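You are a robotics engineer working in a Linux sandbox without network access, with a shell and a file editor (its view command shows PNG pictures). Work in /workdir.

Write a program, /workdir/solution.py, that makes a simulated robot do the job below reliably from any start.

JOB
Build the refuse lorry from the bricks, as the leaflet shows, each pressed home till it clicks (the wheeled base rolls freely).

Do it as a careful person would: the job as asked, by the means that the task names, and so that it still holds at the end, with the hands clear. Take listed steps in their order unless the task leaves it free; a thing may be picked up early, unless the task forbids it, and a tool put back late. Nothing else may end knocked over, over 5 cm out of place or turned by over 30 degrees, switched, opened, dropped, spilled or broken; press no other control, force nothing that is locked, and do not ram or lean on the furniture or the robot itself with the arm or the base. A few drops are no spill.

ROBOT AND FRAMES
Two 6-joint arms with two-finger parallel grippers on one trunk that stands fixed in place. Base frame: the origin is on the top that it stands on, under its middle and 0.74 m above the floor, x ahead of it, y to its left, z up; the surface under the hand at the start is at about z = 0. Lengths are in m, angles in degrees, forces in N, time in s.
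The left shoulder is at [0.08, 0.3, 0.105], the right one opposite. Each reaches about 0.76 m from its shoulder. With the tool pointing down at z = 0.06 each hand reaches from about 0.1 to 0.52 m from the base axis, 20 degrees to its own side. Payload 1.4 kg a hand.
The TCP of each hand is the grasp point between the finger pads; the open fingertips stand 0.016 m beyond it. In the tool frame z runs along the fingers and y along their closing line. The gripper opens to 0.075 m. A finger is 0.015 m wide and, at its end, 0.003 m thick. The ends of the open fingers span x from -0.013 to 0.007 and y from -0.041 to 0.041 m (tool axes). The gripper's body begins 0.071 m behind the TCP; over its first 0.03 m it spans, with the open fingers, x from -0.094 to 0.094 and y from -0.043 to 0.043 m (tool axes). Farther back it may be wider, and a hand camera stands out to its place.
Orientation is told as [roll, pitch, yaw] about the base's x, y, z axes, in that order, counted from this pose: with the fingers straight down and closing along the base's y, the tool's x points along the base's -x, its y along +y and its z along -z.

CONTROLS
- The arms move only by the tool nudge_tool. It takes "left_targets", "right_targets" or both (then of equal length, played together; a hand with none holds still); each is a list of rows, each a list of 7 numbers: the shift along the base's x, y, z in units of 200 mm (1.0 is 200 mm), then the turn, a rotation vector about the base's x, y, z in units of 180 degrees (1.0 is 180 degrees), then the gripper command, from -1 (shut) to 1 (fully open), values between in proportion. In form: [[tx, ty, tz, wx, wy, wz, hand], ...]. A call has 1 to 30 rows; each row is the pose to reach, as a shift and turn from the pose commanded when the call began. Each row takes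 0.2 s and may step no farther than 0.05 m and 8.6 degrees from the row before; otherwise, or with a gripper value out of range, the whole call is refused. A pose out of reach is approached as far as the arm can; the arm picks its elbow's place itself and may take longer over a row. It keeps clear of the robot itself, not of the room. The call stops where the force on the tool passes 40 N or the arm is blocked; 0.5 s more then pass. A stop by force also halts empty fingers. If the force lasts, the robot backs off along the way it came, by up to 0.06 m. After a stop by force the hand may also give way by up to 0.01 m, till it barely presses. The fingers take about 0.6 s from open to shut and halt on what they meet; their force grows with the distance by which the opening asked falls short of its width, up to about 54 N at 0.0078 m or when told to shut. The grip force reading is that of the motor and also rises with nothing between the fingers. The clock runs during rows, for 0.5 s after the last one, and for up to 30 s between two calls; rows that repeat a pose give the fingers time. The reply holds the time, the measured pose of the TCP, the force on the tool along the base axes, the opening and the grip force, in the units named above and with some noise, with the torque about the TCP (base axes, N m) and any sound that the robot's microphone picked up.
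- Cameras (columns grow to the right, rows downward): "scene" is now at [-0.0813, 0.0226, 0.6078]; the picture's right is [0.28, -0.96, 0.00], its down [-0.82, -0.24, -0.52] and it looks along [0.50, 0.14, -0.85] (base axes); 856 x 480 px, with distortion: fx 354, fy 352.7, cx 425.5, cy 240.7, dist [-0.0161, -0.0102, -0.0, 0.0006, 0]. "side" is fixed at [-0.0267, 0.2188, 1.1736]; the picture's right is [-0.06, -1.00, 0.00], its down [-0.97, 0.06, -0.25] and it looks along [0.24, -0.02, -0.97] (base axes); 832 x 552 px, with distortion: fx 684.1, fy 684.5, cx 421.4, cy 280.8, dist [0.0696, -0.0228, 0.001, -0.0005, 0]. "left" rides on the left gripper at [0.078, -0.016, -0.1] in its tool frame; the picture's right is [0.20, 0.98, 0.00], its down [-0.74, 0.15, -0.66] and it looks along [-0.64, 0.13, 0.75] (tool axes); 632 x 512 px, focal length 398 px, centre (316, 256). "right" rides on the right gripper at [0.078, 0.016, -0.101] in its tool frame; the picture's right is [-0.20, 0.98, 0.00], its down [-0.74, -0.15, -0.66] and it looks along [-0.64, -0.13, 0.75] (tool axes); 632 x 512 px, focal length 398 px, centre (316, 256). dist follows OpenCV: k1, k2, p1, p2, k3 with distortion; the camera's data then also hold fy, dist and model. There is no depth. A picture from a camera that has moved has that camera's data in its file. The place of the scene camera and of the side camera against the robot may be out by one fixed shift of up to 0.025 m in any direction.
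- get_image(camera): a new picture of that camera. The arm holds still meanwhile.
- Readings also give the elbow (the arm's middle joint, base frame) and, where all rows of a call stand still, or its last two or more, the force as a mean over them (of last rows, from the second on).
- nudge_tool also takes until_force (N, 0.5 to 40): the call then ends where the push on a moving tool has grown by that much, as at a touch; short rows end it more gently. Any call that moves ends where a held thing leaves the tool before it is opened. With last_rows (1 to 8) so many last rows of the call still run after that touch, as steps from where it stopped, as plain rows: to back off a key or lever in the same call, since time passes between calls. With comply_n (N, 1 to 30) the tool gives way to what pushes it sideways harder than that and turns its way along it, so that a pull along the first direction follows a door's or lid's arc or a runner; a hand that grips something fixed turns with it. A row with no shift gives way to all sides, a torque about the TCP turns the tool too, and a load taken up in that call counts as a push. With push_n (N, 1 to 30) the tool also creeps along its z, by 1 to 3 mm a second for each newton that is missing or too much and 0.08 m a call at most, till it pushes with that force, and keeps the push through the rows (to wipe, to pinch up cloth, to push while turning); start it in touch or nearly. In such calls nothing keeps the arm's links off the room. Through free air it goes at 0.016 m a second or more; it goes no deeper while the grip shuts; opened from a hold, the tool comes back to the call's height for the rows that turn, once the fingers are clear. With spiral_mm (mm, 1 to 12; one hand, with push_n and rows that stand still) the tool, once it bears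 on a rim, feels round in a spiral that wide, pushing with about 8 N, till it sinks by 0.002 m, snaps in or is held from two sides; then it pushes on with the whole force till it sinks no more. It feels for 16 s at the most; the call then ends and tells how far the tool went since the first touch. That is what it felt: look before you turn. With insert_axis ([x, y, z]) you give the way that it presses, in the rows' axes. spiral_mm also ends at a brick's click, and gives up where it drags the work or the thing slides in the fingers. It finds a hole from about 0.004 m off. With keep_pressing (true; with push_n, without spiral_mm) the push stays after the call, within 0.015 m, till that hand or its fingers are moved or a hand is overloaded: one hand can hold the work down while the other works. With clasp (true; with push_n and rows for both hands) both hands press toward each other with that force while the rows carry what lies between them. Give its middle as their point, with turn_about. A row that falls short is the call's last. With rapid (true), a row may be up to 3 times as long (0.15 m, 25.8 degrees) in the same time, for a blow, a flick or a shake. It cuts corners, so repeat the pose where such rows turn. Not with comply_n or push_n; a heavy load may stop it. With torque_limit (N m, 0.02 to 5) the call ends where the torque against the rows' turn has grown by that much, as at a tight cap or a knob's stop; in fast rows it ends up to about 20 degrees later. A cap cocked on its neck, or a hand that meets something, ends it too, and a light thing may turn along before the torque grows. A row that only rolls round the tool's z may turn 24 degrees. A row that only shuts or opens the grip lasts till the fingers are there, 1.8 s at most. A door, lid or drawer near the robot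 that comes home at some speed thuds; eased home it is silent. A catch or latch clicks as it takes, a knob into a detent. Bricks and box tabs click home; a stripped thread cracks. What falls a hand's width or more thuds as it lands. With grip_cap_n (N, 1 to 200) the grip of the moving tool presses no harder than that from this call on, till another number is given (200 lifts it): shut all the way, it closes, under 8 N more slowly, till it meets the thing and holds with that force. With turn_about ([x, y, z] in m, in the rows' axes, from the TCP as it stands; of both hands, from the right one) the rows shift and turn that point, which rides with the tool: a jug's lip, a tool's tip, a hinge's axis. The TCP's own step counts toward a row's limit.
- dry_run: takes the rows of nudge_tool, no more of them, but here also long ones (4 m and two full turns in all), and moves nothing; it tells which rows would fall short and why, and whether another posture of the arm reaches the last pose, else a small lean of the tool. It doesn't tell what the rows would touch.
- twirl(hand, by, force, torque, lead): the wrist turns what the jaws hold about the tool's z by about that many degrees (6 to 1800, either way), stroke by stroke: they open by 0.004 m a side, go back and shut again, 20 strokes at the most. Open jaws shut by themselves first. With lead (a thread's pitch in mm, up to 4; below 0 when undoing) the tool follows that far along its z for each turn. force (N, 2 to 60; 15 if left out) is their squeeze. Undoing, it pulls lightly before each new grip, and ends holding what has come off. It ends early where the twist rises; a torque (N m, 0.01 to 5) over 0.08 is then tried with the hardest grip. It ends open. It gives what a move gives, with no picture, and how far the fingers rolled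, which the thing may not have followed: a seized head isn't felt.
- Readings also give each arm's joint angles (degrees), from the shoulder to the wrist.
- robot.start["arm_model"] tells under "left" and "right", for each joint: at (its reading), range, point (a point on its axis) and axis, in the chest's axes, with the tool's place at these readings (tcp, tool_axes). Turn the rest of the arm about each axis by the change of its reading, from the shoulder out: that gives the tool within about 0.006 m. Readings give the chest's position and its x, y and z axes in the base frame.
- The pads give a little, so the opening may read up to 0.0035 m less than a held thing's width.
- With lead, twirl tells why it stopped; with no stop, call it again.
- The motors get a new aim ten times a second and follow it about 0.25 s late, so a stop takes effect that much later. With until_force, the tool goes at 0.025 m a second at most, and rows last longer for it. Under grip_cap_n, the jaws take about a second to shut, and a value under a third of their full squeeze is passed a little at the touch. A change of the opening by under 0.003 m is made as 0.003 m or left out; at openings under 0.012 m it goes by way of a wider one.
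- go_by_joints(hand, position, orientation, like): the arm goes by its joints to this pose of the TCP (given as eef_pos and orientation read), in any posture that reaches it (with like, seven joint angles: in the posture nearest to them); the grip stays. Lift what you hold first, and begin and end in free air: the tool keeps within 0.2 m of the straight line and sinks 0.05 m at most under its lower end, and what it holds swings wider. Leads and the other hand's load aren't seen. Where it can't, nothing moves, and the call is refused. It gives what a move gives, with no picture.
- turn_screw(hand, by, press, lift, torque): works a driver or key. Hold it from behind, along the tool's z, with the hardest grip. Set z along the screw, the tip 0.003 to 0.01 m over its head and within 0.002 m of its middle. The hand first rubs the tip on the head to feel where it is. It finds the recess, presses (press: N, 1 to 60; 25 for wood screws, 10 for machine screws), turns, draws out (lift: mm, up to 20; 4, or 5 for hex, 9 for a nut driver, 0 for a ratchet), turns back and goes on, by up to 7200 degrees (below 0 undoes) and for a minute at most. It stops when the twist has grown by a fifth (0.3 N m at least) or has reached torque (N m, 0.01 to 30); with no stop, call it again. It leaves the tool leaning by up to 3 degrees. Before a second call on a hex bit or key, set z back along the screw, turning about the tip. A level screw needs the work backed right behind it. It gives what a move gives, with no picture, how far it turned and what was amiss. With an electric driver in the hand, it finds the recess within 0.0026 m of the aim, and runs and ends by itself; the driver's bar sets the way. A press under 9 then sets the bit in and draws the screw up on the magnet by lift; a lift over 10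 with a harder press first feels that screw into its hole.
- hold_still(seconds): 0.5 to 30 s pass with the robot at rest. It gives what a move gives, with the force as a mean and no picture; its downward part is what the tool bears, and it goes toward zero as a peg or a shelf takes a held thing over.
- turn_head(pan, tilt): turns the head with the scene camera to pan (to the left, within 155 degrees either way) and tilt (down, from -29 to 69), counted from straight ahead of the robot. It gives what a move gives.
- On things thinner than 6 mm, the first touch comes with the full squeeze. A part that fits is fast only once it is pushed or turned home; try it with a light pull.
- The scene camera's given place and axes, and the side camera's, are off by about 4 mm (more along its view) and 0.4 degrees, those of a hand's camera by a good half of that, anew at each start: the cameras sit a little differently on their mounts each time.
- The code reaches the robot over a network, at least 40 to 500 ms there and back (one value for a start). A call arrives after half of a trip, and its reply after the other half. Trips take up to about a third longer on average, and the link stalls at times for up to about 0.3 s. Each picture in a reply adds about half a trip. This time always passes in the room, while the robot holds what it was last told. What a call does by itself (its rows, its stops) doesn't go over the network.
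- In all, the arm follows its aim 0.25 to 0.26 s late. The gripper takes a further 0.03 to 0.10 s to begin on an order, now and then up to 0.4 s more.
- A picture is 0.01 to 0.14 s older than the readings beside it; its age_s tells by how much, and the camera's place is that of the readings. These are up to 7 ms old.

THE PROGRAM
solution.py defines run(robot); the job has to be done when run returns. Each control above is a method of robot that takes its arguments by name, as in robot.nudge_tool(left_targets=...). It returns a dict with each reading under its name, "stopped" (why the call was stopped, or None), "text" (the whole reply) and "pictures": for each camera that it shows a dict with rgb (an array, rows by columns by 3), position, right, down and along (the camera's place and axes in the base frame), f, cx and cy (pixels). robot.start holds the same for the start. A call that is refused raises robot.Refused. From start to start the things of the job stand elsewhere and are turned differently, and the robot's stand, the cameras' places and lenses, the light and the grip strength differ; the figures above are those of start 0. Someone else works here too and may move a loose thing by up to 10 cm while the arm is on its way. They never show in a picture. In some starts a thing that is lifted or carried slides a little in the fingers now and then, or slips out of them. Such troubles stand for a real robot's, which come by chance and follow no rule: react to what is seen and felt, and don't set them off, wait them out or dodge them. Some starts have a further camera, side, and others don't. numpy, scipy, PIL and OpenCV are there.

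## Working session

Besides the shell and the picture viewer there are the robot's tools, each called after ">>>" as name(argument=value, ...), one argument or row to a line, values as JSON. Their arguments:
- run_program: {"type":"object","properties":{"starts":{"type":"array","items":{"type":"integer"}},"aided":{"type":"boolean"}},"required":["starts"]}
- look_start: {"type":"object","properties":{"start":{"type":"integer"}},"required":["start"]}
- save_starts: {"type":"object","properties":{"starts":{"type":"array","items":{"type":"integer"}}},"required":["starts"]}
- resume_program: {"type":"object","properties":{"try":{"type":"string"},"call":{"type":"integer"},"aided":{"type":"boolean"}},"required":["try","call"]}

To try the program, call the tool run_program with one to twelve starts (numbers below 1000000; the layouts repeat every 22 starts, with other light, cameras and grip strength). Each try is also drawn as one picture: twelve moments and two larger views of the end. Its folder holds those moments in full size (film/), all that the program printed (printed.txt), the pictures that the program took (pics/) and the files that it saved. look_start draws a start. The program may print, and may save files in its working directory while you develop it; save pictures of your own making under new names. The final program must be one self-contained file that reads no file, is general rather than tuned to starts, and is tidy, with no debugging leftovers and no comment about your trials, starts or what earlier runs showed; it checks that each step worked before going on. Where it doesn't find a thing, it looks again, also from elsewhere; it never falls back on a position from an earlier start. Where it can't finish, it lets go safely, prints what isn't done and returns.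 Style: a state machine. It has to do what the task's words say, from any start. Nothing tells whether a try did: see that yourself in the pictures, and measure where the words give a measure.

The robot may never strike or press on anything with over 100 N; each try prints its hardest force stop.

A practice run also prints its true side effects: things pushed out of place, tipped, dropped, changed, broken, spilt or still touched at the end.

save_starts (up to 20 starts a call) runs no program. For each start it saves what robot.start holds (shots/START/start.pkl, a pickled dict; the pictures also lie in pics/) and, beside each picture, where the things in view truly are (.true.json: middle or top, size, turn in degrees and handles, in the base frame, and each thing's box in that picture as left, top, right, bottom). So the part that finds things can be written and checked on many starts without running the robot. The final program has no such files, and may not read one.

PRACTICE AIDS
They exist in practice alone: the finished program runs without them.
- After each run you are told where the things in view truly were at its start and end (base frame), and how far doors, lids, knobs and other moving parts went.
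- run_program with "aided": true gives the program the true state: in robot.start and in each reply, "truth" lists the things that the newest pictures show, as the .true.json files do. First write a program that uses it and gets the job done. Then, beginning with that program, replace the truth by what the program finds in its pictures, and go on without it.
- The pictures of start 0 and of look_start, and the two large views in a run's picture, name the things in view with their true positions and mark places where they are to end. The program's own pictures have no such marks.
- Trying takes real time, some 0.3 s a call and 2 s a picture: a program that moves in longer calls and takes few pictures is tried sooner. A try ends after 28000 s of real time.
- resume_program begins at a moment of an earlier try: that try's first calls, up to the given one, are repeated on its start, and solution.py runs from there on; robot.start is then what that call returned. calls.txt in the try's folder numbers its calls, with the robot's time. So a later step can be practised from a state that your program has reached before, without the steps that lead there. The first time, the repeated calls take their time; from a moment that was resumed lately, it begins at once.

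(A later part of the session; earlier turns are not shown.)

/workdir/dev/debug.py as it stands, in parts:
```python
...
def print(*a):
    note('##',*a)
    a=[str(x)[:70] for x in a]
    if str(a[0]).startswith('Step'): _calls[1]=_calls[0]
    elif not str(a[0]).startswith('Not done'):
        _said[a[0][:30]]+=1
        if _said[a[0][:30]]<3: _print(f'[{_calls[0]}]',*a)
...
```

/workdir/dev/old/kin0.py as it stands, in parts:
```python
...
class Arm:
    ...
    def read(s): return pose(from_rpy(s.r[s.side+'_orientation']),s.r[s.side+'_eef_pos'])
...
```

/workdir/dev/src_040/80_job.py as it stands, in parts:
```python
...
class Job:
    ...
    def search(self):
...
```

```bash
cd /workdir && cat dev/src/70_plans.py && cat dev/presses.py dev/clicks.py dev/ed.py
```

```text
# ---------------------------------------------------------------- planning where to grip and where to put down

class Grasp:
    """A pose of the tool over a thing's spot on the table; rest is how the thing is to lie when it is set down.

    With no width it is the pose in which the shut fingers press on the thing's top.
    """

    def __init__(self, tool, width, tips, rest, true=False):
        self.tool, self.width, self.tips, self.rest, self.true = tool, width, tips, rest, true
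        self.opening = min(width + 16 * MM, OPENING) if width else 0.0


def off_middle(kind):
    """How far from a part's middle it is held for building, away from the camera's side.

    A slim part is held clear of its neighbour. One that goes over an axle is held inside it, lest the lorry tip.
    """
    if kind.width < 20 * MM:
        return 1 * MM
    return -3.5 * MM * any(slot.kind is kind and slot.over_axle and kind.form != "round" for slot in LEAFLET)


def grasps(thing):
    """The ways to grip a thing, the plainest first. The true ones serve for building."""
    kind, found = thing.kind, []
    size = np.abs(thing.rest[:3, :3]) @ [kind.length, kind.width, kind.height]
    if kind.form == "round":
        size = np.minimum(size, kind.length)
    for quarter, tilt, offset in itertools.product(range(4), range(-48, 49, 8), (0, -1, 1)):
        free, width = size[:2] if quarter % 2 == 0 else size[1::-1]
        by_ends = width > kind.length - 1 * MM
        tips = 9 * MM if size[2] > 10 * MM and (by_ends or kind is not SLOPE) else 1.5 * MM
        along = offset * (free / 2 - 8 * MM)
        if kind is BASE:
            tips, along = max(19 * MM, thing.top() - 70 * MM), offset * 10 * MM
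        elif by_ends and thing.upright() and (offset == tilt == 0 or kind.width < 20 * MM):
            along = off_middle(kind)
        across_studs = abs(thing.rest[1 - quarter % 2, 2]) > 0.1
        if width < OPENING - 8 * MM and not across_studs and (offset == 0 or free > 20 * MM and kind is not BEACON):
            tip = (along, 0, tips + 7 * MM * abs(np.sin(tilt * DEG)))
            tool = flat(0, 0, quarter * np.pi / 2) @ pose(ry(tilt * DEG) @ DOWN, tip) @ shift(z=-TIP)
            true = by_ends and tilt == offset == 0 and thing.upright()
            found.append((abs(tilt) / 16 + 2 * abs(offset) + 0.4 * (not by_ends), Grasp(tool, width, tips, thing.rest, true)))
    return [grasp for _, grasp in sorted(found, key=lambda pair: pair[0])]


def next_grasps(thing):
    """The grasps that bring a part on: those for building or, if it has tumbled, those that turn it toward upright."""
    if thing.upright():
        return [grasp for grasp in grasps(thing) if grasp.true]
    found, lean = [], thing.lean()
    target = 90 * DEG if lean > 100 * DEG else 0.0
    for short, grasp, way in itertools.product((0, 10 * DEG), grasps(thing), (-1, 1)):
        turn = exp6(np.r_[0, 0, 0, grasp.tool[:3, 1] * way * (lean - target - short)])
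        rest = thing.kind.resting((turn @ thing.rest)[:3, :3])
        balls = hand_balls(grasp.opening, "left")
        heights = apply(rest @ inv(thing.rest) @ grasp.tool, balls[:, :3])[:, 2] - balls[:, 3]
        if abs(rest[2, 2] - np.cos(target + short)) < 0.01 and abs(rest[2, 0]) < 0.8 and heights.min() > 0:
            found.append(Grasp(grasp.tool, grasp.width, grasp.tips, rest))
    return found


def touches(thing, arm):
    """The ways to press the shut fingers on a thing's top, the plainest first."""
    found, spot = [], thing.spot()
    corners = np.array([(x, y, 16) for x in (-7, 7) for y in (-3, 3)]) * MM
    for pitch, roll, twist in itertools.product((30, 15, 0, -15, -30, -44, -57), range(-40, 41, 20), range(-110, 111, 55)):
        R = rz(bearing(spot[:3, 3] - arm.foot)) @ ry(pitch * DEG) @ rx(roll * DEG) @ rz(twist * DEG) @ DOWN
        tips = corners @ R.T
        lowest = np.average(tips, axis=0, weights=np.exp(-tips[:, 2] / (2 * MM)))
        tool = inv(spot) @ pose(R, spot[:3, 3] + thing.top() * UP - [*lowest[:2], tips[:, 2].min()])
        found.append((abs(pitch) + abs(roll) + abs(twist) / 10, Grasp(tool, 0.0, thing.top(), thing.rest)))
    return [grasp for _, grasp in sorted(found, key=lambda pair: pair[0])]


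def rise_over(thing, grasp):
    return max(60 * MM, thing.top() + 20 * MM - grasp.tips)


class Errand:
    """An arm is to take a thing by a grasp and bring it to a spot on the table or, with none, into the lorry."""

    def __init__(self, arm, thing, grasp, spot=None):
        self.arm, self.thing, self.grasp, self.spot = arm, thing, grasp, spot
        self.aim = None


class Planner:
    """Works out errands from the map."""

    ELBOW_ROOM = 35 * MM

    def __init__(self, world, builder):
        self.world, self.builder = world, builder
        self.site = None
        self.failures = []

    def failed_before(self, arm, T):
        return any(side == arm.side and np.abs(T - known)[:3, :3].max() < 0.1
                   and np.abs(T - known)[:3, 3].max() < 12 * MM for side, known in self.failures)

    def usable(self, arm, thing, candidates, spot=None, margin=3 * MM):
        """Those of the candidate grasps that an arm can come down to, with the thing at its own spot or another."""
        spot = thing.spot() if spot is None else spot
        if np.linalg.norm(spot[:3, 3] - arm.foot) > 0.8:
            return
        obstacles = arm.obstacles(margin, [thing])
        for grasp in candidates:
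            T = spot @ grasp.tool
            if not self.failed_before(arm, T) and arm.hover_for(
                    T, rise_over(thing, grasp), arm.balls(grasp.opening), obstacles) is not None:
                yield grasp

    @staticmethod
    def put_pose(arm, load, grasp, spot):
        """The tool's pose that rests a load at a spot or, where the fingertips stick out below it, just over it."""
        T = spot @ grasp.rest @ inv(load.seat)
        return shift(z=max(-arm.lowest(T, hand_balls(grasp.opening, arm.side)), 0)) @ T

    def can_put(self, arm, load, grasp, spot, obstacles):
        T = self.put_pose(arm, load, grasp, spot)
        return not self.failed_before(arm, T) and arm.hover_for(
            T, rise_over(load.thing, grasp), arm.balls(grasp.opening, load), obstacles) is not None

    def free_spots(self, arm, thing, for_builder):
        """Spots on the table with room round them, those that suit the arms best first."""
        cells = self.world.cells[self.world.room.is_open(self.world.cells, 50 * MM)]
        others = [solid for other in self.world.things if other is not thing for solid in other.bulk()]
        lorry = box((-0.064, -0.047, 0), (0.064, 0.047, 0.1)).moved(self.site)
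        room = Obstacles((others, 0), ([lorry], self.ELBOW_ROOM)).distance(cells + 3 * MM * UP)
        room -= np.hypot(thing.kind.length, thing.kind.width) / 2
        reaches = [np.linalg.norm((cells - user.foot)[:, :2], axis=1) for user in (arm, self.builder)]
        cost = np.abs(reaches[0] - 0.32) + np.abs(reaches[1] - 0.32) * (2 if for_builder else 0.3)
        cost += 3 * np.maximum(0.03 - room, 0) + 0.2 * np.linalg.norm(cells - thing.middle(), axis=1)
        cost += np.maximum(0.18 - np.linalg.norm(cells - self.site[:3, 3], axis=1), 0)
        allowed = (room > 4 * MM) & (reaches[0] > 0.2) & (reaches[0] < 0.6)
        if for_builder:
            allowed &= (reaches[1] > 0.2) & (reaches[1] < 0.44)
        chosen = []
        for cell in cells[allowed][np.argsort(cost[allowed])]:
            if len(chosen) < 25 and all(np.linalg.norm(cell - other) > 25 * MM for other in chosen):
                chosen.append(cell)
        return chosen

    def spot_for(self, arm, load, grasp, for_builder):
        """Where an arm can put a load down; if it is for the builder, so that he can take it on from there."""
        obstacles, wanted = arm.obstacles(8 * MM, [load.thing]), next_grasps(load.thing)[:12] if for_builder else []
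        heading = bearing((grasp.rest @ inv(load.seat))[:3, 1])
        for cell in self.free_spots(arm, load.thing, for_builder):
            for twist in (0, -30, 30, -60, 60, -90, 90):
                spot = flat(*cell[:2], bearing(cell - arm.foot) + (90 + twist) * DEG - heading)
                if self.can_put(arm, load, grasp, spot, obstacles) and (
                        not for_builder or any(self.usable(self.builder, load.thing, wanted, spot, 8 * MM))):
                    return spot
        return None

    def arms_for(self, thing):
        return sorted((self.builder, self.builder.other), key=lambda arm: np.linalg.norm(thing.middle() - arm.foot))

    def carry(self, thing, arms, candidates, for_builder):
        """An errand that brings a thing to a free spot."""
        for arm in arms:
            for grasp in itertools.islice(self.usable(arm, thing, candidates), 4):
                spot = self.spot_for(arm, Load(thing, inv(grasp.tool) @ thing.rest), grasp, for_builder)
                if spot is not None:
                    return Errand(arm, thing, grasp, spot)
        return None

    def first_errand(self, things, *choices):
        """The first errand that one of these ways finds for one of these things: at ease, or else in cramped room."""
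        for ways in choices:
            for wary, way, thing in itertools.product((World.WARY, 0.0), ways, things):
                self.world.wary = wary
                errand = way(thing)
                if errand is not None:
                    return errand
        return None

    def fetch(self, kind):
        """The next errand on the way to having a part of this kind in the builder's hand."""
        things = sorted((thing for thing in self.world.things if thing.kind is kind),
                        key=lambda thing: np.linalg.norm(thing.middle() - self.site[:3, 3]))
        errand = self.first_errand(things, (self.pick, self.ferry), (self.put_aside,), (self.drag,), (self.make_room,))
        if errand is None:
            self.failures.clear()
            raise Trouble(f"no hand can get at the {kind.name}")
        return errand

    def pick(self, thing):
        if not thing.upright():
            return self.carry(thing, [self.builder], next_grasps(thing), False)
        return next((Errand(self.builder, thing, grasp) for grasp in self.usable(self.builder, thing, next_grasps(thing))), None)

    def ferry(self, thing):
        return self.carry(thing, self.arms_for(thing), grasps(thing), True)

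    def put_aside(self, thing):
        return self.carry(thing, self.arms_for(thing), grasps(thing), False)

    def drag(self, thing):
        """An errand that draws a thing, which is too far or too hemmed in to be gripped, toward the open table."""
        room, here = self.world.room, thing.spot()
        fixed = Obstacles((room.fixtures + room.plates + room.mast, 0))
        loose = Obstacles(([solid for other in self.world.things if other is not thing for solid in other.bulk()], 0))

        def ease(point):
            reach = min(np.linalg.norm((point - foot)[:2]) for foot in room.feet)
            return min(fixed.distance(point[None] + 5 * MM * UP)[0], 0.15) - 2 * max(reach - 0.5, 0)

        def is_free(way):
            body = apply(thing.place(), thing.shape.points[::8]) * [1, 1, 0] + 3 * MM * UP
            rooms = [np.minimum(fixed.distance(body + way * share), loose.distance(body + way * share)).min()
                     for share in np.linspace(0, 1, 6)]
            return min(rooms[1:]) > min(rooms[0] - 1 * MM, 8 * MM) and room.on_table(body + way).all()

        # A tall, slim part would topple if it were drawn broadside.
        slim = thing.upright() and thing.kind.width < thing.kind.height
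        turns = (-12, 0, 12, 168, 180, 192) if slim else range(0, 360, 20)
        ways = [here[:3, :3] @ rz(turn * DEG) @ [length, 0, 0] for turn in turns for length in (0.04, 0.08)]
        ways = [way for way in sorted(ways, key=lambda way: -ease(here[:3, 3] + way))
                if ease(here[:3, 3] + way) > ease(here[:3, 3]) + 8 * MM and is_free(way)]
        for arm in self.arms_for(thing):
            candidates = list(itertools.islice(self.usable(arm, thing, touches(thing, arm)), 20))
            for way in ways:
                halfway = self.usable(arm, thing, candidates, shift(*way / 2) @ here)
                for grasp in self.usable(arm, thing, halfway, shift(*way) @ here):
                    return Errand(arm, thing, grasp, shift(*way) @ here)
        return None

    def make_room(self, thing):
        """An errand that takes away one of a thing's neighbours."""
        others = [(np.linalg.norm(other.middle() - thing.middle()), other) for other in self.world.things
                  if other is not thing and other.kind is not BASE]
        errands = (self.put_aside(other) for distance, other in sorted(others, key=lambda pair: pair[0]) if distance < 0.12)
        return next((errand for errand in errands if errand is not None), None)

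    # The building site.

    def facing(self, spot):
        """How far a lorry at this spot is from standing broadside to the builder."""
        return wrap(flat_terms(spot)[2] - bearing(spot[:3, 3] - self.builder.foot) + np.pi / 2)

    def serves(self, spot, slots, margin):
        """Whether the builder can bring the parts to these slots of a lorry at this spot."""
        arm, room = self.builder, self.world.room
        obstacles = Obstacles((room.fixtures, room.doubt + margin), (room.mast, 20 * MM + margin))
        balls = arm.balls(OPENING)
        for slot in slots:
            seat = inv(pose(rz(np.pi / 2) @ DOWN, (0, 0, 8 * MM + TIP)))
            for turn in (0, np.pi) if slot.kind is SLOPE else (0,):
                T = spot @ slot.pose_for(seat) @ flat(0, 0, turn) @ inv(seat)
                high = arm.eased(shift(z=max(15 * MM, (0.145 if slot.step > 7 else 0.1) - T[2, 3])) @ T)
                for q in (arm.solve(T), arm.solve(shift(z=10 * MM) @ T, 1.5 * DEG + margin * 4), arm.solve(high)):
                    if q is None or arm.clearance(q, balls, obstacles, 0) < 15 * MM + margin:
                        return False
        return True

    def in_the_way(self, spot):
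        ground = box((-0.064, -0.047, -1), (0.064, 0.047, 1)).moved(spot)
        return [thing for thing in self.world.things if thing.kind is not BASE
                and ground.distance(thing.bulk()[0].corners).min() < self.ELBOW_ROOM]

    def choose_site(self, lorry, slots):
        """The spot where the lorry is best built: broadside to the builder, with few things to clear away."""
        foot, here = self.builder.foot, lorry.spot()
        spots = [flat(*(foot + rz(swing * DEG) @ [reach, 0, 0])[:2], (swing - 90 + askew) * DEG)
                 for swing in range(-90, 91, 6) for reach in (0.28, 0.3, 0.32, 0.34) for askew in (0, -12, 12)]
        corners = BASE.shape.corners()
        spots = [spot for spot in spots if self.world.room.is_open(apply(spot, corners), 30 * MM).all()]

        def cost(spot):
            return (len(self.in_the_way(spot)) + abs(self.facing(spot)) + 10 * abs(np.linalg.norm((spot[:3, 3] - foot)[:2]) - 0.31)
                    + 2 * np.linalg.norm(spot[:3, 3] - here[:3, 3]) + 8 * max(0.2 - abs(spot[1, 3]), 0))

        ranked = sorted([(cost(spot) + 1, spot) for spot in spots]
                        + [(cost(here), here)] * bool(abs(self.facing(here)) < 20 * DEG), key=lambda pair: pair[0])
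        for margin, (_, spot) in itertools.product((10 * MM, 3 * MM, -3 * MM), ranked):
            if self.serves(spot, slots, margin) and (spot is here or self.shift_lorry(lorry, spot) is not None):
                return spot
        raise Trouble("there is no place to build the lorry")

    def shift_lorry(self, lorry, spot):
        obstacles = self.builder.obstacles(5 * MM, [lorry] + self.in_the_way(spot))
        turns = (0, np.pi) if lorry.shape is BASE.shape else (0,)
        for grasp, turn in itertools.product(itertools.islice(self.usable(self.builder, lorry, grasps(lorry)), 6), turns):
            if self.can_put(self.builder, Load(lorry, inv(grasp.tool)), grasp, spot @ flat(0, 0, turn), obstacles):
                return Errand(self.builder, lorry, grasp, spot @ flat(0, 0, turn))
        return None
import sys,re,glob,numpy as np,collections
rows=[]
for r in sorted(sum([glob.glob(f'runs/{a}_start*') for a in sys.argv[1:]],[])):
    k=0;cur=None
    for l in open(r+'/notes.txt'):
        m=re.match(r'\[(\d+)\] > (\w+)',l)
        if m:
            if cur: cur['next']=m[2];rows.append(cur);cur=None
            if m[2]=='press': cur=dict(run=r[5:],call=int(m[1]),k=k,at=[],lean=[],click=None)
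        if '## Step' in l: k+=1
        if cur:
            if '  at ' in l: cur['at'].append([float(x) for x in re.search(r'at \[(.*?)\]',l)[1].split()]+[float(re.search(r'\((.*?),',l)[1])])
            if ' lean ' in l: cur['lean'].append([float(x) for x in re.findall(r'\[([^\[\]]*)\]',l)[1].split()+re.findall(r'\[([^\[\]]*)\]',l)[2].split()])
            if 'heard: click' in l and cur['click'] is None: cur['click']=len(cur['lean'])
if __name__=='__main__':
    np.set_printoptions(precision=1,suppress=True,linewidth=220)
    for k in range(20):
        R=[r for r in rows if r['k']==k]
        print(k,'ok',np.sort([r['at'][0][2] for r in R if r['next']=='release']),'miss',[(r['at'][0][:3]) for r in R if r['next']!='release'],'lean#',dict(collections.Counter(r['click'] for r in R if r['next']=='release')))
import sys,re
for r in sys.argv[1:]:
    st='';out=[];cur=[]
    for l in open(r+'/notes.txt'):
        m=re.match(r'\[(\d+)\] > (\w+)',l)
        if m:
            st=m[2]
            if st in('press','tamp','try_lifting','start_over','recover'): cur.append({'press':'P','tamp':'t','try_lifting':'L','start_over':'S','recover':'R'}[st])
            if st=='inspect': cur.append('|')
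        if 'rock' in l: cur.append('r')
        if 'heard' in l: cur.append(''.join('+' if w=='click' else '-' if w=='pop' else '!' for w in re.findall('click|pop|thud|crack',l))+('' if st in('press','tamp') else '@'+st))
        if '> reach' in l and cur and '|' in cur: out.append(''.join(cur));cur=[]
    out.append(''.join(cur))
    print(r.split('/')[-1],' '.join(f'{i}:{o}' for i,o in enumerate(out)))
def sub(f,a,b):
    f='dev/src/'+f if '/' not in f else f
    s=open(f).read();assert s.count(a)==1,(f,a,s.count(a));open(f,'w').write(s.replace(a,b))
def between_(f,a,b,new):
    """replace from the start of a up to (not including) b"""
    f='dev/src/'+f if '/' not in f else f
    s=open(f).read();assert s.count(a)==1,(f,a,s.count(a));i=s.index(a);j=s.index(b,i+1) if b else len(s);open(f,'w').write(s[:i]+new+s[j:])
```

```bash
cd /workdir && python3 dev/presses.py 039 040 | cut -c1-260; python3 - <<'E'
import re,glob,collections
d=collections.defaultdict(list)
for r in sorted(glob.glob('runs/039_*')+glob.glob('runs/040_*')):
    k=0
    for l in open(r+'/notes.txt'):
        m=re.search(r'  inspect ([\d.]+) \(?\[?([\d.]+), ([\d.]+), ([\d.]+)\)?\]? (\d+) (\w+)',l)
        if m: d[k].append((float(m[1]),float(m[2]),max(float(m[3]),float(m[4])),m[6][0]));k+=1
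for k in d: print(k,'lorry',sorted(x[0] for x in d[k])[:3],'part',sorted(x[1] for x in d[k])[:4],'proud max',sorted(x[2] for x in d[k])[-2:],''.join(x[3] for x in d[k]))
E
```

```text
0 ok [3.1 3.2 3.2 3.2 3.2 3.2 3.3 3.3 3.3 3.3 3.4 3.4 3.4 3.4 3.5 3.5] miss [] lean# {1: 12, 0: 4}
1 ok [2.8 2.9 3.  3.  3.  3.1 3.1 3.1 3.2 3.2 3.2 3.2 3.2 3.2 3.3 3.3] miss [] lean# {0: 5, 1: 9, 2: 2}
2 ok [2.  2.3 2.3 2.4 2.6 2.6 2.6 2.6 2.7 2.7 2.7 2.7 2.8 2.9 2.9 3.1] miss [] lean# {2: 1, 0: 3, 1: 8, 3: 2, None: 2}
3 ok [2.5 2.5 2.6 2.7 2.8 2.8 2.8 2.8 2.9 2.9 2.9 2.9 3.  3.  3.  3.1] miss [] lean# {3: 5, 1: 6, 0: 3, 2: 2}
4 ok [2.9 2.9 3.  3.1 3.1 3.1 3.1 3.1 3.1 3.2 3.2 3.3 3.3 3.3 3.5 3.6] miss [] lean# {0: 9, 3: 4, 2: 2, 1: 1}
5 ok [3.1 3.2 3.3 3.3 3.3 3.3 3.4 3.4 3.4 3.4 3.5 3.5 3.5 3.5 3.7 3.7] miss [] lean# {1: 6, 3: 4, 2: 3, 0: 2, None: 1}
6 ok [3.  3.1 3.2 3.2 3.2 3.3 3.3 3.3 3.3 3.3 3.4 3.4 3.5 3.5 3.5 3.6] miss [] lean# {1: 8, 3: 2, 2: 2, 0: 4}
7 ok [3.  3.1 3.2 3.2 3.2 3.2 3.2 3.3 3.3 3.4 3.4 3.4 3.4 3.4 3.4 3.5] miss [] lean# {1: 5, 2: 4, 3: 5, 4: 1, 0: 1}
8 ok [2.9 3.  3.  3.1 3.1 3.1 3.2 3.2 3.2 3.2 3.2 3.2 3.3 3.3 3.4] miss [] lean# {1: 5, 2: 2, 0: 4, 3: 4}
9 ok [2.7 2.7 2.9 2.9 2.9 2.9 3.  3.  3.  3.1 3.2 3.6 3.6 3.7 3.9] miss [] lean# {3: 9, None: 2, 4: 1, 2: 1, 1: 2}
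10 ok [3.2 3.2 3.3 3.3 3.3 3.4 3.4 3.4 3.4 3.4 3.4 3.5 3.5 3.5 3.5] miss [] lean# {1: 7, None: 1, 2: 2, 3: 5}
11 ok [2.3 2.3 2.4 2.5 2.5 2.6 2.6 2.6 2.7 2.7 2.8 2.9 2.9 2.9 2.9] miss [] lean# {3: 4, 1: 4, 2: 1, 0: 6}
12 ok [2.2 2.6 2.6 2.6 2.6 2.6 2.7 2.7 2.7 2.7 2.8 2.9 2.9 2.9 3. ] miss [] lean# {1: 5, 2: 2, 3: 3, 0: 5}
13 ok [2.4 2.5 2.7 2.8 3.  3.1 3.1 3.2 3.2 3.2 3.4 3.7 3.7 4.2] miss [[0.3, -0.1, 4.2], [0.7, -1.1, 5.2]] lean# {1: 5, 2: 1, 3: 2, 0: 4, 4: 1, None: 1}
14 ok [3.  3.3 3.4 3.6 3.7 3.8 3.8 3.9 3.9 4.  4.  4.1 4.1 4.2] miss [[0.1, 0.0, 6.4], [0.3, -0.8, 5.5], [0.1, 0.5, 5.8]] lean# {3: 7, 2: 1, None: 2, 0: 2, 1: 2}
15 ok [2.7 2.8 3.  3.1 3.1 3.1 3.2 3.2 3.2 3.3 3.3 3.4 3.4 4.1] miss [] lean# {1: 6, 2: 1, 3: 3, None: 2, 4: 2}
16 ok [1.1 1.7 1.7 1.9 1.9 2.  2.1 2.1 2.1 2.1 2.2 2.3 2.5 2.5] miss [[-0.3, -0.5, 2.2], [-0.4, -1.5, 2.0]] lean# {None: 1, 1: 3, 0: 9, 3: 1}
17 ok [1.8 1.9 2.  2.  2.  2.1 2.1 2.2 2.2 2.2 2.2 2.3 2.3 2.3] miss [] lean# {0: 9, 2: 2, 1: 2, 3: 1}
18 ok [0.9 1.6 1.9 2.  2.1 2.3 2.4 2.4 2.5 2.5 2.5 2.7 3.  3.1] miss [[-1.8, -0.2, 3.0], [-0.7, -1.2, 3.1], [-2.0, -0.1, 2.6], [-1.9, -0.9, 2.2], [-3.6, 0.5, 2.1]] lean# {0: 9, 1: 4, 2: 1}
19 ok [2.4 2.5 2.5 2.6 2.7 2.8 3.  3.  3.  3.1 3.1 3.2 3.6] miss [] lean# {0: 5, 1: 4, None: 2, 3: 2}
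0 lorry [0.82, 0.82, 0.83] part [0.83, 0.84, 0.84, 0.85] proud max [0.37, 0.38] TTTTTTTTTTTTTTTT
1 lorry [0.82, 0.83, 0.83] part [0.78, 0.78, 0.8, 0.8] proud max [0.24, 0.25] TTTTTTTTTTTTTTTT
2 lorry [0.78, 0.79, 0.82] part [0.67, 0.79, 0.79, 0.8] proud max [0.28, 0.35] TTTTTTTTTTTTTTTT
3 lorry [0.76, 0.76, 0.76] part [0.75, 0.78, 0.79, 0.79] proud max [0.29, 0.33] TTTTTTTTTTTTTTTT
4 lorry [0.76, 0.77, 0.78] part [0.85, 0.85, 0.85, 0.86] proud max [0.34, 0.36] TTTTTTTTTTTTTTTT
5 lorry [0.77, 0.79, 0.79] part [0.8, 0.8, 0.81, 0.82] proud max [0.35, 0.37] TTTTTTTTTTTTTTTT
6 lorry [0.78, 0.79, 0.79] part [0.8, 0.8, 0.81, 0.81] proud max [0.31, 0.32] TTTTTTTTTTTTTTTT
7 lorry [0.76, 0.8, 0.81] part [0.8, 0.81, 0.81, 0.81] proud max [0.35, 0.36] TTTTTTTTTTTTTTTT
8 lorry [0.76, 0.78, 0.79] part [0.8, 0.8, 0.8, 0.8] proud max [0.27, 0.29] TTTTTTTTTTTTTTT
9 lorry [0.76, 0.78, 0.8] part [0.72, 0.73, 0.74, 0.75] proud max [0.53, 0.55] TTTTTTTTTTTTTTT
10 lorry [0.74, 0.76, 0.77] part [0.83, 0.83, 0.83, 0.83] proud max [0.44, 0.52] TTTTTTTTTTTTTTT
11 lorry [0.73, 0.74, 0.76] part [0.69, 0.8, 0.82, 0.82] proud max [0.43, 0.46] TTTTTTTTTTTTTTT
12 lorry [0.75, 0.75, 0.77] part [0.78, 0.81, 0.83, 0.84] proud max [0.46, 0.51] TTTTTTTTTTTTTTT
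13 lorry [0.09, 0.75, 0.76] part [0.11, 0.72, 0.75, 0.76] proud max [0.45, 0.45] TTTTTTTTTTTTTT
14 lorry [0.62, 0.73, 0.74] part [0.68, 0.73, 0.83, 0.84] proud max [0.6, 0.64] TTTTTTTTTTTTTT
15 lorry [0.71, 0.76, 0.77] part [0.84, 0.84, 0.84, 0.85] proud max [0.33, 0.36] TTTTTTTTTTTTTT
16 lorry [0.7, 0.72, 0.72] part [0.77, 0.81, 0.82, 0.83] proud max [0.38, 0.39] FFFFFFFFFFFFFF
17 lorry [0.71, 0.72, 0.73] part [0.83, 0.83, 0.83, 0.83] proud max [0.27, 0.32] TTTTTTTTTTTTTT
18 lorry [0.72, 0.72, 0.75] part [0.81, 0.84, 0.86, 0.87] proud max [0.39, 0.46] TTTTTTTTTTTTTT
19 lorry [0.73, 0.74, 0.75] part [0.75, 0.77, 0.78, 0.78] proud max [0.31, 0.38] TTTTTTTTTTTTT
```

```bash
cd /workdir && python3 dev/clicks.py runs/040_* | cut -c1-330; sed -n 1,202p dev/src/20_parts.py | sed -n 95,202p
```

```text
040_start45 0:P+| 1:P+r| 2:P+| 3:P+r| 4:P+r| 5:P+r| 6:P+r| 7:P+r| 8:P+r| 9:P+r| 10:P+r| 11:RRP+r| 12:P+| 13:P+r| 14:P+r| 15:Pr+r| 16:P+| 17:P+| 18:P+| 19:Prrr|tttttttttt
040_start46 0:P+| 1:P+| 2:P+r| 3:P+r| 4:Pr+r| 5:P+| 6:P+| 7:P+| 8:P+| 9:P+r| 10:RP+r| 11:P+| 12:P+| 13:P+| 14:P+r| 15:Pr-rr|tt+tttttt 16:P+rrr| 17:P+rrr| 18:P+rrr| 19:P+rrr|tttttttttt
040_start47 0:P+| 1:P+| 2:P+r| 3:P+| 4:P+| 5:RP+r| 6:RRRP+r| 7:RP+| 8:RRP+r| 9:P+r| 10:Pr+r| 11:P+r| 12:P+r| 13:P+r| 14:Pr+r| 15:Prrr|t+ 16:P+| 17:P+r| 18:P+| 19:P+r-|t+
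040_start50 0:P+| 1:P+| 2:P+| 3:RP+| 4:P+| 5:P+| 6:P+| 7:P+r| 8:RP+| 9:Pr+r| 10:P+| 11:P+| 12:P+| 13:PrrrLPrrrLSP+| 14:RPrrr|tttttttttt 15:Pr+rr| 16:P+rrr| 17:P+rrr| 18:P+rrr| 19:P+rrr|tttttttttt
040_start53 0:P+| 1:P+| 2:RRPrrr|tttttt 3:RRRRRP+rrr| 4:P+rrr| 5:P+rrr| 6:P+rrr| 7:P+rrr| 8:P+rrr| 9:P+rrr| 10:P+rrr| 11:P+rrr| 12:P+rrr| 13:P+rrr| 14:P+rrr| 15:P+rrr| 16:P+rrr| 17:P+rrr| 18:PrrrLPrrrLPrrrLP+rrr| 19:Prrr|t+ttttttttt
040_start57 0:P+| 1:P+| 2:P+| 3:P+| 4:P+| 5:P+| 6:P+| 7:P+r| 8:P+| 9:P+r| 10:P+r| 11:P+| 12:P+| 13:P+| 14:PrrrLPrrrLPrrrLPrrr|tt+ 15:P+r| 16:P+| 17:P+r| 18:P+| 19:P+|
040_start58 0:P+| 1:P+| 2:Prrr|tt+ 3:P+| 4:P+| 5:P+| 6:P+| 7:P+r| 8:P+| 9:Pr+r| 10:P+| 11:P+| 12:RR!@bring!@bringRP+| 13:RP+| 14:P+| 15:P+| 16:!@bring!@bringRP+| 17:R!@bring!@bringRP+| 18:P+| 19:P+|
040_start60 0:P+| 1:P+| 2:P+| 3:P+| 4:P+| 5:P+r| 6:P+| 7:P+r| 8:P+r| 9:RP+r| 10:P+r| 11:P+| 12:RP+| 13:RRRRRRRRRRRRRRRRRRRRRRRR
040_start62 0:RRRRP+| 1:P+r| 2:P+| 3:P+| 4:P+| 5:Prrr|t+ 6:P+| 7:P+| 8:P+| 9:P+r| 10:RRRRRRP+| 11:P+| 12:P+r| 13:P+| 14:P+| 15:P+| 16:P+| 17:P+| 18:P+| 19:P+|
040_start63 0:P+| 1:P+| 2:P+| 3:RP+| 4:P+| 5:P+| 6:P+| 7:P+| 8:P+| 9:RRP+| 10:P+| 11:P+| 12:P+| 13:Prrr|tRttttttttt 14:RRRP+rrr| 15:RP+rrr| 16:P+rrr| 17:P+rrr| 18:P+rrr| 19:RR
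040_start64 0:P+| 1:P+| 2:P+| 3:P+| 4:P+r| 5:P+r| 6:P+| 7:P+| 8:P+| 9:Prrr|t+ 10:P+r| 11:P+r| 12:P+| 13:P+| 14:RRP+r| 15:P+r| 16:P+r-|t+ 17:P+| 18:P+| 19:P+|
040_start65 0:P+| 1:P+| 2:P+| 3:RP+| 4:P+| 5:P+| 6:P+| 7:P+| 8:P+| 9:RP+r| 10:P+| 11:P+| 12:P+| 13:P+| 14:P++| 15:P+| 16:P+| 17:RRP+| 18:P+| 19:P+|
        self.shape = shape = Shape()
        x, y = self.length / 2 - SEAM, self.width / 2 - SEAM
        if form == "slope":
            shape.prism(x, [(-y, SEAM), (y, SEAM), (y, height), (0, height), (-y, PLATE)])
        elif form == "round":
            shape.cylinder(pose(), x - 0.15 * MM, SEAM, height, 64)
        elif form == "base":
            shape.block(x, y, height - 9.8 * MM, height)
            for along, side in itertools.product((-1, 1), (-1, 1)):
                axle = pose(rx(-side * np.pi / 2), (along * 49 * MM, 0, 13.8 * MM))
                shape.cylinder(axle, 13.6 * MM, 33.6 * MM, 46.4 * MM, 16)
        else:
            shape.block(x, y, SEAM, height)
        if form not in ("base", "round"):
            shape.hollow(columns, rows)
        if form == "slope":
            shape.stud_grid(columns, 1, height, PITCH / 2)
        elif form != "tile":
            shape.stud_grid(columns, rows, height)

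    def resting(self, rotation):
        """Its pose over its spot on the table when it is turned thus."""
        corners = self.shape.corners() @ rotation.T
        return pose(rotation, np.r_[-(rotation @ UP)[:2] * self.height / 2, -corners[:, 2].min()])

    def turns(self, rest):
        return np.arange(0, self.period if abs(rest[2, 2]) > 0.99 else 2 * np.pi, 7.5 * DEG)

    def tumbles(self):
        """The ways in which it may lie after a fall, other than upright."""
        rotations = [rx(np.pi / 2), rx(np.pi)]
        if self.form == "slope":
            rotations += [rx(-np.pi / 2), rx(138.6 * DEG)]
        if self.form == "round":
            rotations += [rx(np.pi / 2) @ rz(spin * DEG) for spin in (30, 60)]
        if self.length > self.width and self.height == BRICK:
            rotations += [ry(np.pi / 2)]
        return [self.resting(rotation) for rotation in rotations]


BASE = Kind("wheeled base", "dark", 8, 4, DECK, "base")
GREEN = Kind("green 2x4 brick", "green", 4, 2, BRICK)
SLOPE = Kind("green sloped brick", "green", 4, 2, BRICK, "slope")
BLACK_PLATE = Kind("black plate", "dark", 4, 2, PLATE)
WHITE_PLATE = Kind("white plate", "pale", 4, 2, PLATE)
WINDOW = Kind("window frame", "pale", 4, 1, 2 * BRICK, "window")
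ORANGE = Kind("orange 2x4 brick", "orange", 4, 2, BRICK)
ORANGE_SLIM = Kind("orange 1x4 brick", "orange", 4, 1, BRICK)
ORANGE_PLATE = Kind("orange plate", "orange", 4, 2, PLATE)
GREY_TILE = Kind("grey tile", "pale", 4, 2, PLATE, "tile")
BLUE = Kind("blue 2x2 brick", "blue", 2, 2, BRICK)
BEACON = Kind("yellow round brick", "yellow", 2, 2, BRICK, "round")
YELLOW_TILE = Kind("yellow tile", "yellow", 2, 2, PLATE, "tile")
KINDS = [BASE, GREEN, SLOPE, BLACK_PLATE, WHITE_PLATE, WINDOW, ORANGE, ORANGE_SLIM, ORANGE_PLATE,
         GREY_TILE, BLUE, BEACON, YELLOW_TILE]


class Slot:
    """A part's place in the lorry: in studs from the middle of the base, in plates above its deck, and its turn."""

    def __init__(self, step, kind, x, y, level, turn):
        self.step, self.kind = step, kind
        self.pose = pose(rz(turn * DEG), (x * PITCH, y * PITCH, DECK + level * PLATE))
        self.camera_side = np.array([-np.sign(x), -float(x == 0), 0])
        self.over_axle = abs(x) >= 3

    def pose_for(self, seat):
        """Of the part's equivalent poses, the one that has the hand's camera over the lorry's middle."""
        turns = np.arange(0, 2 * np.pi - 0.1, self.kind.period)
        return max((self.pose @ flat(0, 0, turn) for turn in turns),
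                   key=lambda T: (T @ inv(seat))[:3, 0] @ self.camera_side)

    def thumb_poses(self):
        """Two poses of the shut hand, in the lorry's frame, that bear on opposite corners of the part's top."""
        kind, side = self.kind, self.camera_side
        middle = apply(self.pose, (kind.height + STUD * (kind.form != "tile")) * UP)
        corner = self.pose[:3, 0] * (kind.length - PITCH) / 2
        if self.over_axle:
            middle[0] = np.sign(middle[0]) * 47 * MM
        elif kind.form == "slope":
            middle += side * 5 * MM
        elif kind.width < 20 * MM:
            middle -= side * 3 * MM
        else:
            corner += side * PITCH / 2
        return [pose(np.c_[side, np.cross(side, UP), -UP], middle + way * corner + TIP * UP) for way in (1, -1)]

    def open_side(self):
        """The level direction away from the parts that already stand beside this one; nil where none do."""
        body = box_round(apply(self.pose, self.kind.shape.solids[0].corners), np.array([1, 1, -1]) * MM).corners
        for built in LEAFLET[:LEAFLET.index(self)]:
            corners = apply(built.pose, built.kind.shape.solids[0].corners)
            if (corners.min(0) < body.max(0)).all() and (corners.max(0) > body.min(0)).all():
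                return unit((self.pose - built.pose)[:3, 3] * np.abs(self.camera_side))
        return np.zeros(3)


# The cab is at +x and the building arm at -y.
LEAFLET = [Slot(*entry) for entry in (
    (2, GREEN, 0, -1, 0, 0), (2, GREEN, 0, 1, 0, 0),
    (3, BLACK_PLATE, -3, 0, 0, 90), (3, BLACK_PLATE, 3, 0, 0, 90),
    (4, ORANGE, 3, 0, 1, 90), (4, WHITE_PLATE, 1, 0, 3, 90), (4, WHITE_PLATE, -1, 0, 3, 90),
    (5, GREEN, 0, -1, 4, 0), (5, GREEN, 0, 1, 4, 0),
    (6, SLOPE, -1, 0, 7, -90), (6, GREEN, 1, 0, 7, 90),
    (7, ORANGE_SLIM, 2.5, 0, 4, 90), (7, ORANGE_SLIM, 2.5, 0, 7, 90), (7, WINDOW, 3.5, 0, 4, 90),
    (8, GREY_TILE, 1, 0, 10, 90), (8, ORANGE_PLATE, 3, 0, 10, 90),
    (9, BLUE, -3, 0, 1, 90), (9, BLUE, -3, 0, 4, 90),
    (10, YELLOW_TILE, -3, 0, 7, 90), (10, BEACON, 3, 0, 11, 90))]
```

```bash
cd /workdir && grep -n -B3 -A3 "click.*click\|heard" runs/040_start65/notes.txt | sed -n '/\[7[0-9][0-9]\]/p' | grep -n heard | head; python3 - <<'E'
import sys
sys.argv=['x','039','040']
exec(open('dev/presses.py').read().split("if __name__")[0])
np.set_printoptions(precision=1,suppress=True,linewidth=220)
for k in range(20):
    R=np.array([r['at'][0] for r in rows if r['k']==k and r['next']=='release'])
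    print(k,'x',R[:,0].min(),R[:,0].max(),'y',R[:,1].min(),R[:,1].max(),'rx',R[:,3].min(),R[:,3].max(),'ry',R[:,4].min(),R[:,4].max(),'rz',R[:,5].min(),R[:,5].max(),'score',R[:,6].min())
for r in rows:
    if r['next']!='release' or r['click'] is None: print(r['run'],r['call'],r['k'],r['next'],np.array(r['at'][0]),np.array(r['at'][-1]))
E
```

```text
6:589:[721]    nudge_tool ['heard: click']
13:618:[751]    nudge_tool ['heard: click']
0 x -0.2 0.1 y 0.1 0.3 rx -1.0 -0.2 ry -0.8 0.7 rz -0.2 0.1 score 0.75
1 x -0.2 0.1 y 0.2 0.4 rx -1.0 -0.3 ry -0.5 0.8 rz -0.1 0.1 score 0.79
2 x -0.8 -0.1 y -0.3 0.1 rx -1.0 -0.3 ry -1.2 0.2 rz -0.2 0.3 score 0.84
3 x 0.2 0.6 y -0.2 0.1 rx -1.2 -0.4 ry -0.8 1.0 rz -0.1 0.3 score 0.76
4 x -0.1 0.6 y -0.1 0.1 rx -1.2 -0.2 ry -0.6 1.6 rz -0.1 0.3 score 0.74
5 x 0.0 0.2 y -0.0 0.1 rx -1.3 -0.2 ry -0.1 1.1 rz -0.1 0.3 score 0.76
6 x -0.2 -0.0 y -0.1 0.1 rx -1.2 -0.2 ry -0.6 0.6 rz -0.2 0.2 score 0.76
7 x -0.2 0.2 y 0.0 0.3 rx -1.3 -0.2 ry -1.5 0.7 rz -0.1 0.1 score 0.75
8 x -0.2 0.1 y 0.1 0.4 rx -1.2 -0.4 ry -0.7 0.9 rz -0.1 0.1 score 0.77
9 x -0.3 0.4 y -0.1 0.2 rx -1.4 -0.6 ry -1.0 0.5 rz -0.2 0.3 score 0.72
10 x 0.1 0.3 y -0.2 0.0 rx -1.6 -0.4 ry -1.5 0.7 rz -0.2 0.2 score 0.76
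11 x -0.1 0.7 y -0.2 0.3 rx -1.5 -0.2 ry -0.3 2.2 rz -0.2 0.2 score 0.74
12 x 0.1 0.7 y -0.3 0.2 rx -1.4 -0.3 ry -0.6 1.5 rz -0.2 0.2 score 0.75
13 x -0.4 0.5 y -0.2 0.2 rx -1.3 -0.2 ry 0.2 1.4 rz -0.3 0.2 score 0.71
14 x -0.4 0.3 y -0.2 0.3 rx -1.7 -0.3 ry -1.9 1.2 rz -0.1 0.3 score 0.61
15 x -0.1 1.6 y -0.3 0.1 rx -1.6 -0.4 ry -1.0 2.2 rz -0.2 0.2 score 0.69
16 x -0.6 0.3 y -0.4 0.3 rx -1.5 0.5 ry -2.1 0.1 rz -0.3 0.5 score 0.72
17 x -0.6 -0.1 y -0.3 0.2 rx -1.3 -0.4 ry -1.9 0.7 rz -0.3 0.2 score 0.72
18 x -1.1 0.1 y -0.4 0.5 rx -1.6 -0.2 ry -1.5 1.8 rz -0.2 0.2 score 0.73
19 x -0.5 0.7 y -0.2 0.2 rx -1.6 -0.6 ry -0.1 1.4 rz -0.3 0.3 score 0.73
039_start12 1337 16 try_lifting [-0.3 -0.5  2.2 -0.4 -1.2 -0.1  0.8] [-0.5 -0.4  2.   0.1 -0.9 -0.1  0.7]
039_start12 1355 16 try_lifting [-0.4 -1.5  2.  -0.1 -1.4 -0.   0.7] [-0.4 -1.5  1.9  0.3 -1.3 -0.   0.7]
039_start12 1379 16 release [-0.6  0.3  1.1  0.5 -1.9 -0.1  0.7] [-1.3  1.2 -2.6  0.8 -0.9 -0.2  0.6]
039_start12 1500 18 try_lifting [-1.8 -0.2  3.  -0.7 -0.4  0.1  0.7] [-1.9  0.1  2.7 -0.4 -0.2 -0.   0.7]
039_start12 1528 18 try_lifting [-0.7 -1.2  3.1 -0.7 -0.6 -0.   0.7] [-0.7 -1.1  2.8 -0.3 -0.4  0.1  0.7]
039_start17 692 9 release [ 0.   0.1  3.  -0.9 -0.4 -0.1  0.8] [ 0.4  0.1 -0.5 -0.3  0.   0.1  0.8]
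039_start17 762 10 release [ 0.2 -0.   3.5 -1.3 -1.5  0.   0.8] [ 0.2 -0.   0.2 -0.4 -0.8 -0.1  0.8]
040_start45 944 19 release [ 0.2  0.1  2.6 -1.2  1.3 -0.1  0.8] [ 0.3 -0.1 -0.5 -0.8  0.  -0.1  0.8]
040_start46 681 15 release [ 0.2 -0.1  3.3 -1.4 -0.4 -0.1  0.7] [ 0.4 -0.1 -0.2 -0.5 -0.5 -0.2  0.7]
040_start47 714 15 release [ 0.2 -0.1  3.2 -1.5 -1.  -0.1  0.8] [ 0.1 -0.1 -0.  -0.5 -1.  -0.4  0.7]
040_start50 579 13 try_lifting [ 0.3 -0.1  4.2  0.1  0.2  0.2  0.8] [ 1.1 -0.5  5.1  0.1 -0.5 -0.   0.7]
040_start50 603 13 try_lifting [ 0.7 -1.1  5.2  0.2 -0.2 -0.   0.7] [ 1.1 -1.3  5.1  0.4  1.3  0.1  0.7]
040_start50 673 14 release [ 0.3  0.   3.3 -1.7  1.  -0.   0.8] [ 0.6  0.4 -0.4 -1.  -0.2 -0.4  0.8]
040_start53 485 2 release [-0.2 -0.1  3.1 -0.9 -0.3 -0.2  0.9] [-0.4 -0.2 -0.9 -0.4  0.2  0.3  0.9]
040_start53 1293 18 try_lifting [-2.  -0.1  2.6 -1.3  0.   0.1  0.8] [-2.2 -0.   2.2 -0.9  0.6  0.1  0.8]
040_start53 1316 18 try_lifting [-1.9 -0.9  2.2 -1.  -0.   0.1  0.8] [-2.2 -0.9  2.  -0.6  0.7 -0.   0.8]
040_start53 1335 18 try_lifting [-3.6  0.5  2.1 -0.4 -0.3  0.   0.8] [-3.8  0.5  1.6 -0.1  0.5 -0.   0.8]
040_start53 1403 19 release [ 0.1  0.1  3.  -1.5  0.  -0.3  0.8] [ 0.3 -0.2 -0.4 -1.4 -0.4 -0.3  0.8]
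040_start57 660 14 try_lifting [ 0.1  0.   6.4 -0.4  0.7 -0.1  0.7] [ 0.5  0.1  5.5 -0.2  0.8 -0.1  0.8]
040_start57 680 14 try_lifting [ 0.3 -0.8  5.5 -0.3  1.3 -0.   0.7] [ 0.3 -0.7  5.4  0.   1.2  0.   0.8]
040_start57 702 14 try_lifting [ 0.1  0.5  5.8  0.2  1.8 -0.   0.8] [ 0.9  1.3  4.5  0.4 -0.   0.4  0.8]
040_start57 721 14 release [ 0.  -0.2  3.8 -0.3  0.5  0.2  0.8] [ 0.1 -0.2  0.5  0.3 -0.4  0.4  0.8]
040_start58 176 2 release [-0.1 -0.1  2.9 -0.6 -0.9  0.   0.9] [-0.6 -0.2 -0.1 -0.4  3.3  0.1  0.9]
040_start62 343 5 release [ 0.2 -0.   3.4 -1.3  1.1  0.2  0.9] [ 0.4 -0.  -0.6 -0.8  1.1 -0.2  0.9]
040_start63 719 13 release [ 0.5  0.2  4.2 -0.2  1.  -0.2  0.7] [  9.2 -28.6 -52.7  -9.8  -2.2  -1.1   0.1]
040_start64 445 9 release [ 0.   0.2  3.  -1.3 -0.1  0.   0.8] [ 0.6  0.1 -0.5 -0.5 -0.1  0.3  0.8]
```

```bash
cd /workdir && grep -n "heard" runs/040_start65/notes.txt | grep -v "\['heard: click'\]"; grep -c heard runs/040_start65/notes.txt; tail -3 runs/040_start65/printed.txt | cut -c1-300;  awk '/Step 7: the window/{f=1} f{print} /Step 8: the grey/{exit}' runs/040_start65/notes.txt | tail -22 | cut -c1-200
```

```text
567:[696] !! nudge_tool ['t: 1109.7', "left joints allow a turn about the tool's z of: [30.0, -210.0]", 'heard: click', 'stops so far: 1, the hardest at 40 N', 'stopped in row 4 (left hand): the force on the tool passed its limit at 40 N (the readings are from after the stop); the commanded pose is now the measured one']
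21
[763] descend: the blue 2x2 brick is not where it was
[776] descend: the way to the blue 2x2 brick is no longer free
placed 20 clicks 20 calls 921 cpu 50
[678] trimmed [ 0.9  1.3 -0.7 -0.4  0.4  0.2]
[679] down [ 2.6  1.9  1.7 -0.5  0.7  0. ] [ 0.7 -0.2  2.6]
[679] > grip 40
[682] held 0.0628 0.88 [-0.2 -3.2  1.7  0.2  0.3  0. ]
[682] > bring 40
[685]   over [ 0.19 -0.48  0.14 -0.17  0.5   0.05] (0.82, 0.45, 0.87, 0.79)
[685] > lower 40
[687] > align 40
[688]   align [-1.16  1.19  0.03] h 2.3 [-0.6  0.3] (0.83, 0.54, 0.86, 0.8)
[690]     flick [-0.27  0.38  0.  ] [-0.38  0.52  0.05] [1.   1.32 1.  ]
[690]   align [ 0.55 -0.44  0.04] h 2.6 [-0.2  0.8] (0.81, 0.56, 0.88, 0.79)
[692]     flick [ 0.13 -0.14  0.  ] [ 0.03 -0.15 -0.01] [1.29 1.17 1.  ]
[692]   align [0.2  0.18 0.01] h 2.4 [-0.3  0.7] (0.82, 0.55, 0.89, 0.79)
[692] > press 40
[694]   at [-0.2 -0.1  4.  -0.8  0.8 -0.1] (0.82, 0.58, 0.88, 0.8)
[695]   lean 25 14 [ 0.  -0.4 23.5] [ 0.13 -1.31  1.85 -1.54 -0.48  0.01]
[696]    nudge_tool ['heard: click']
[696] !! nudge_tool ['t: 1109.7', "left joints allow a turn about the tool's z of: [30.0, -210.0]", 'heard: click', 'stops so far: 1, the hardest at 40 N', 'stopped in row 4 (left hand): the force on 
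[698] > release 40
[700] > inspect 40
[702]   inspect 0.8 (0.94, 0.57, 0.5) 139 True
[702] ## Step 8: the grey tile is home.
```

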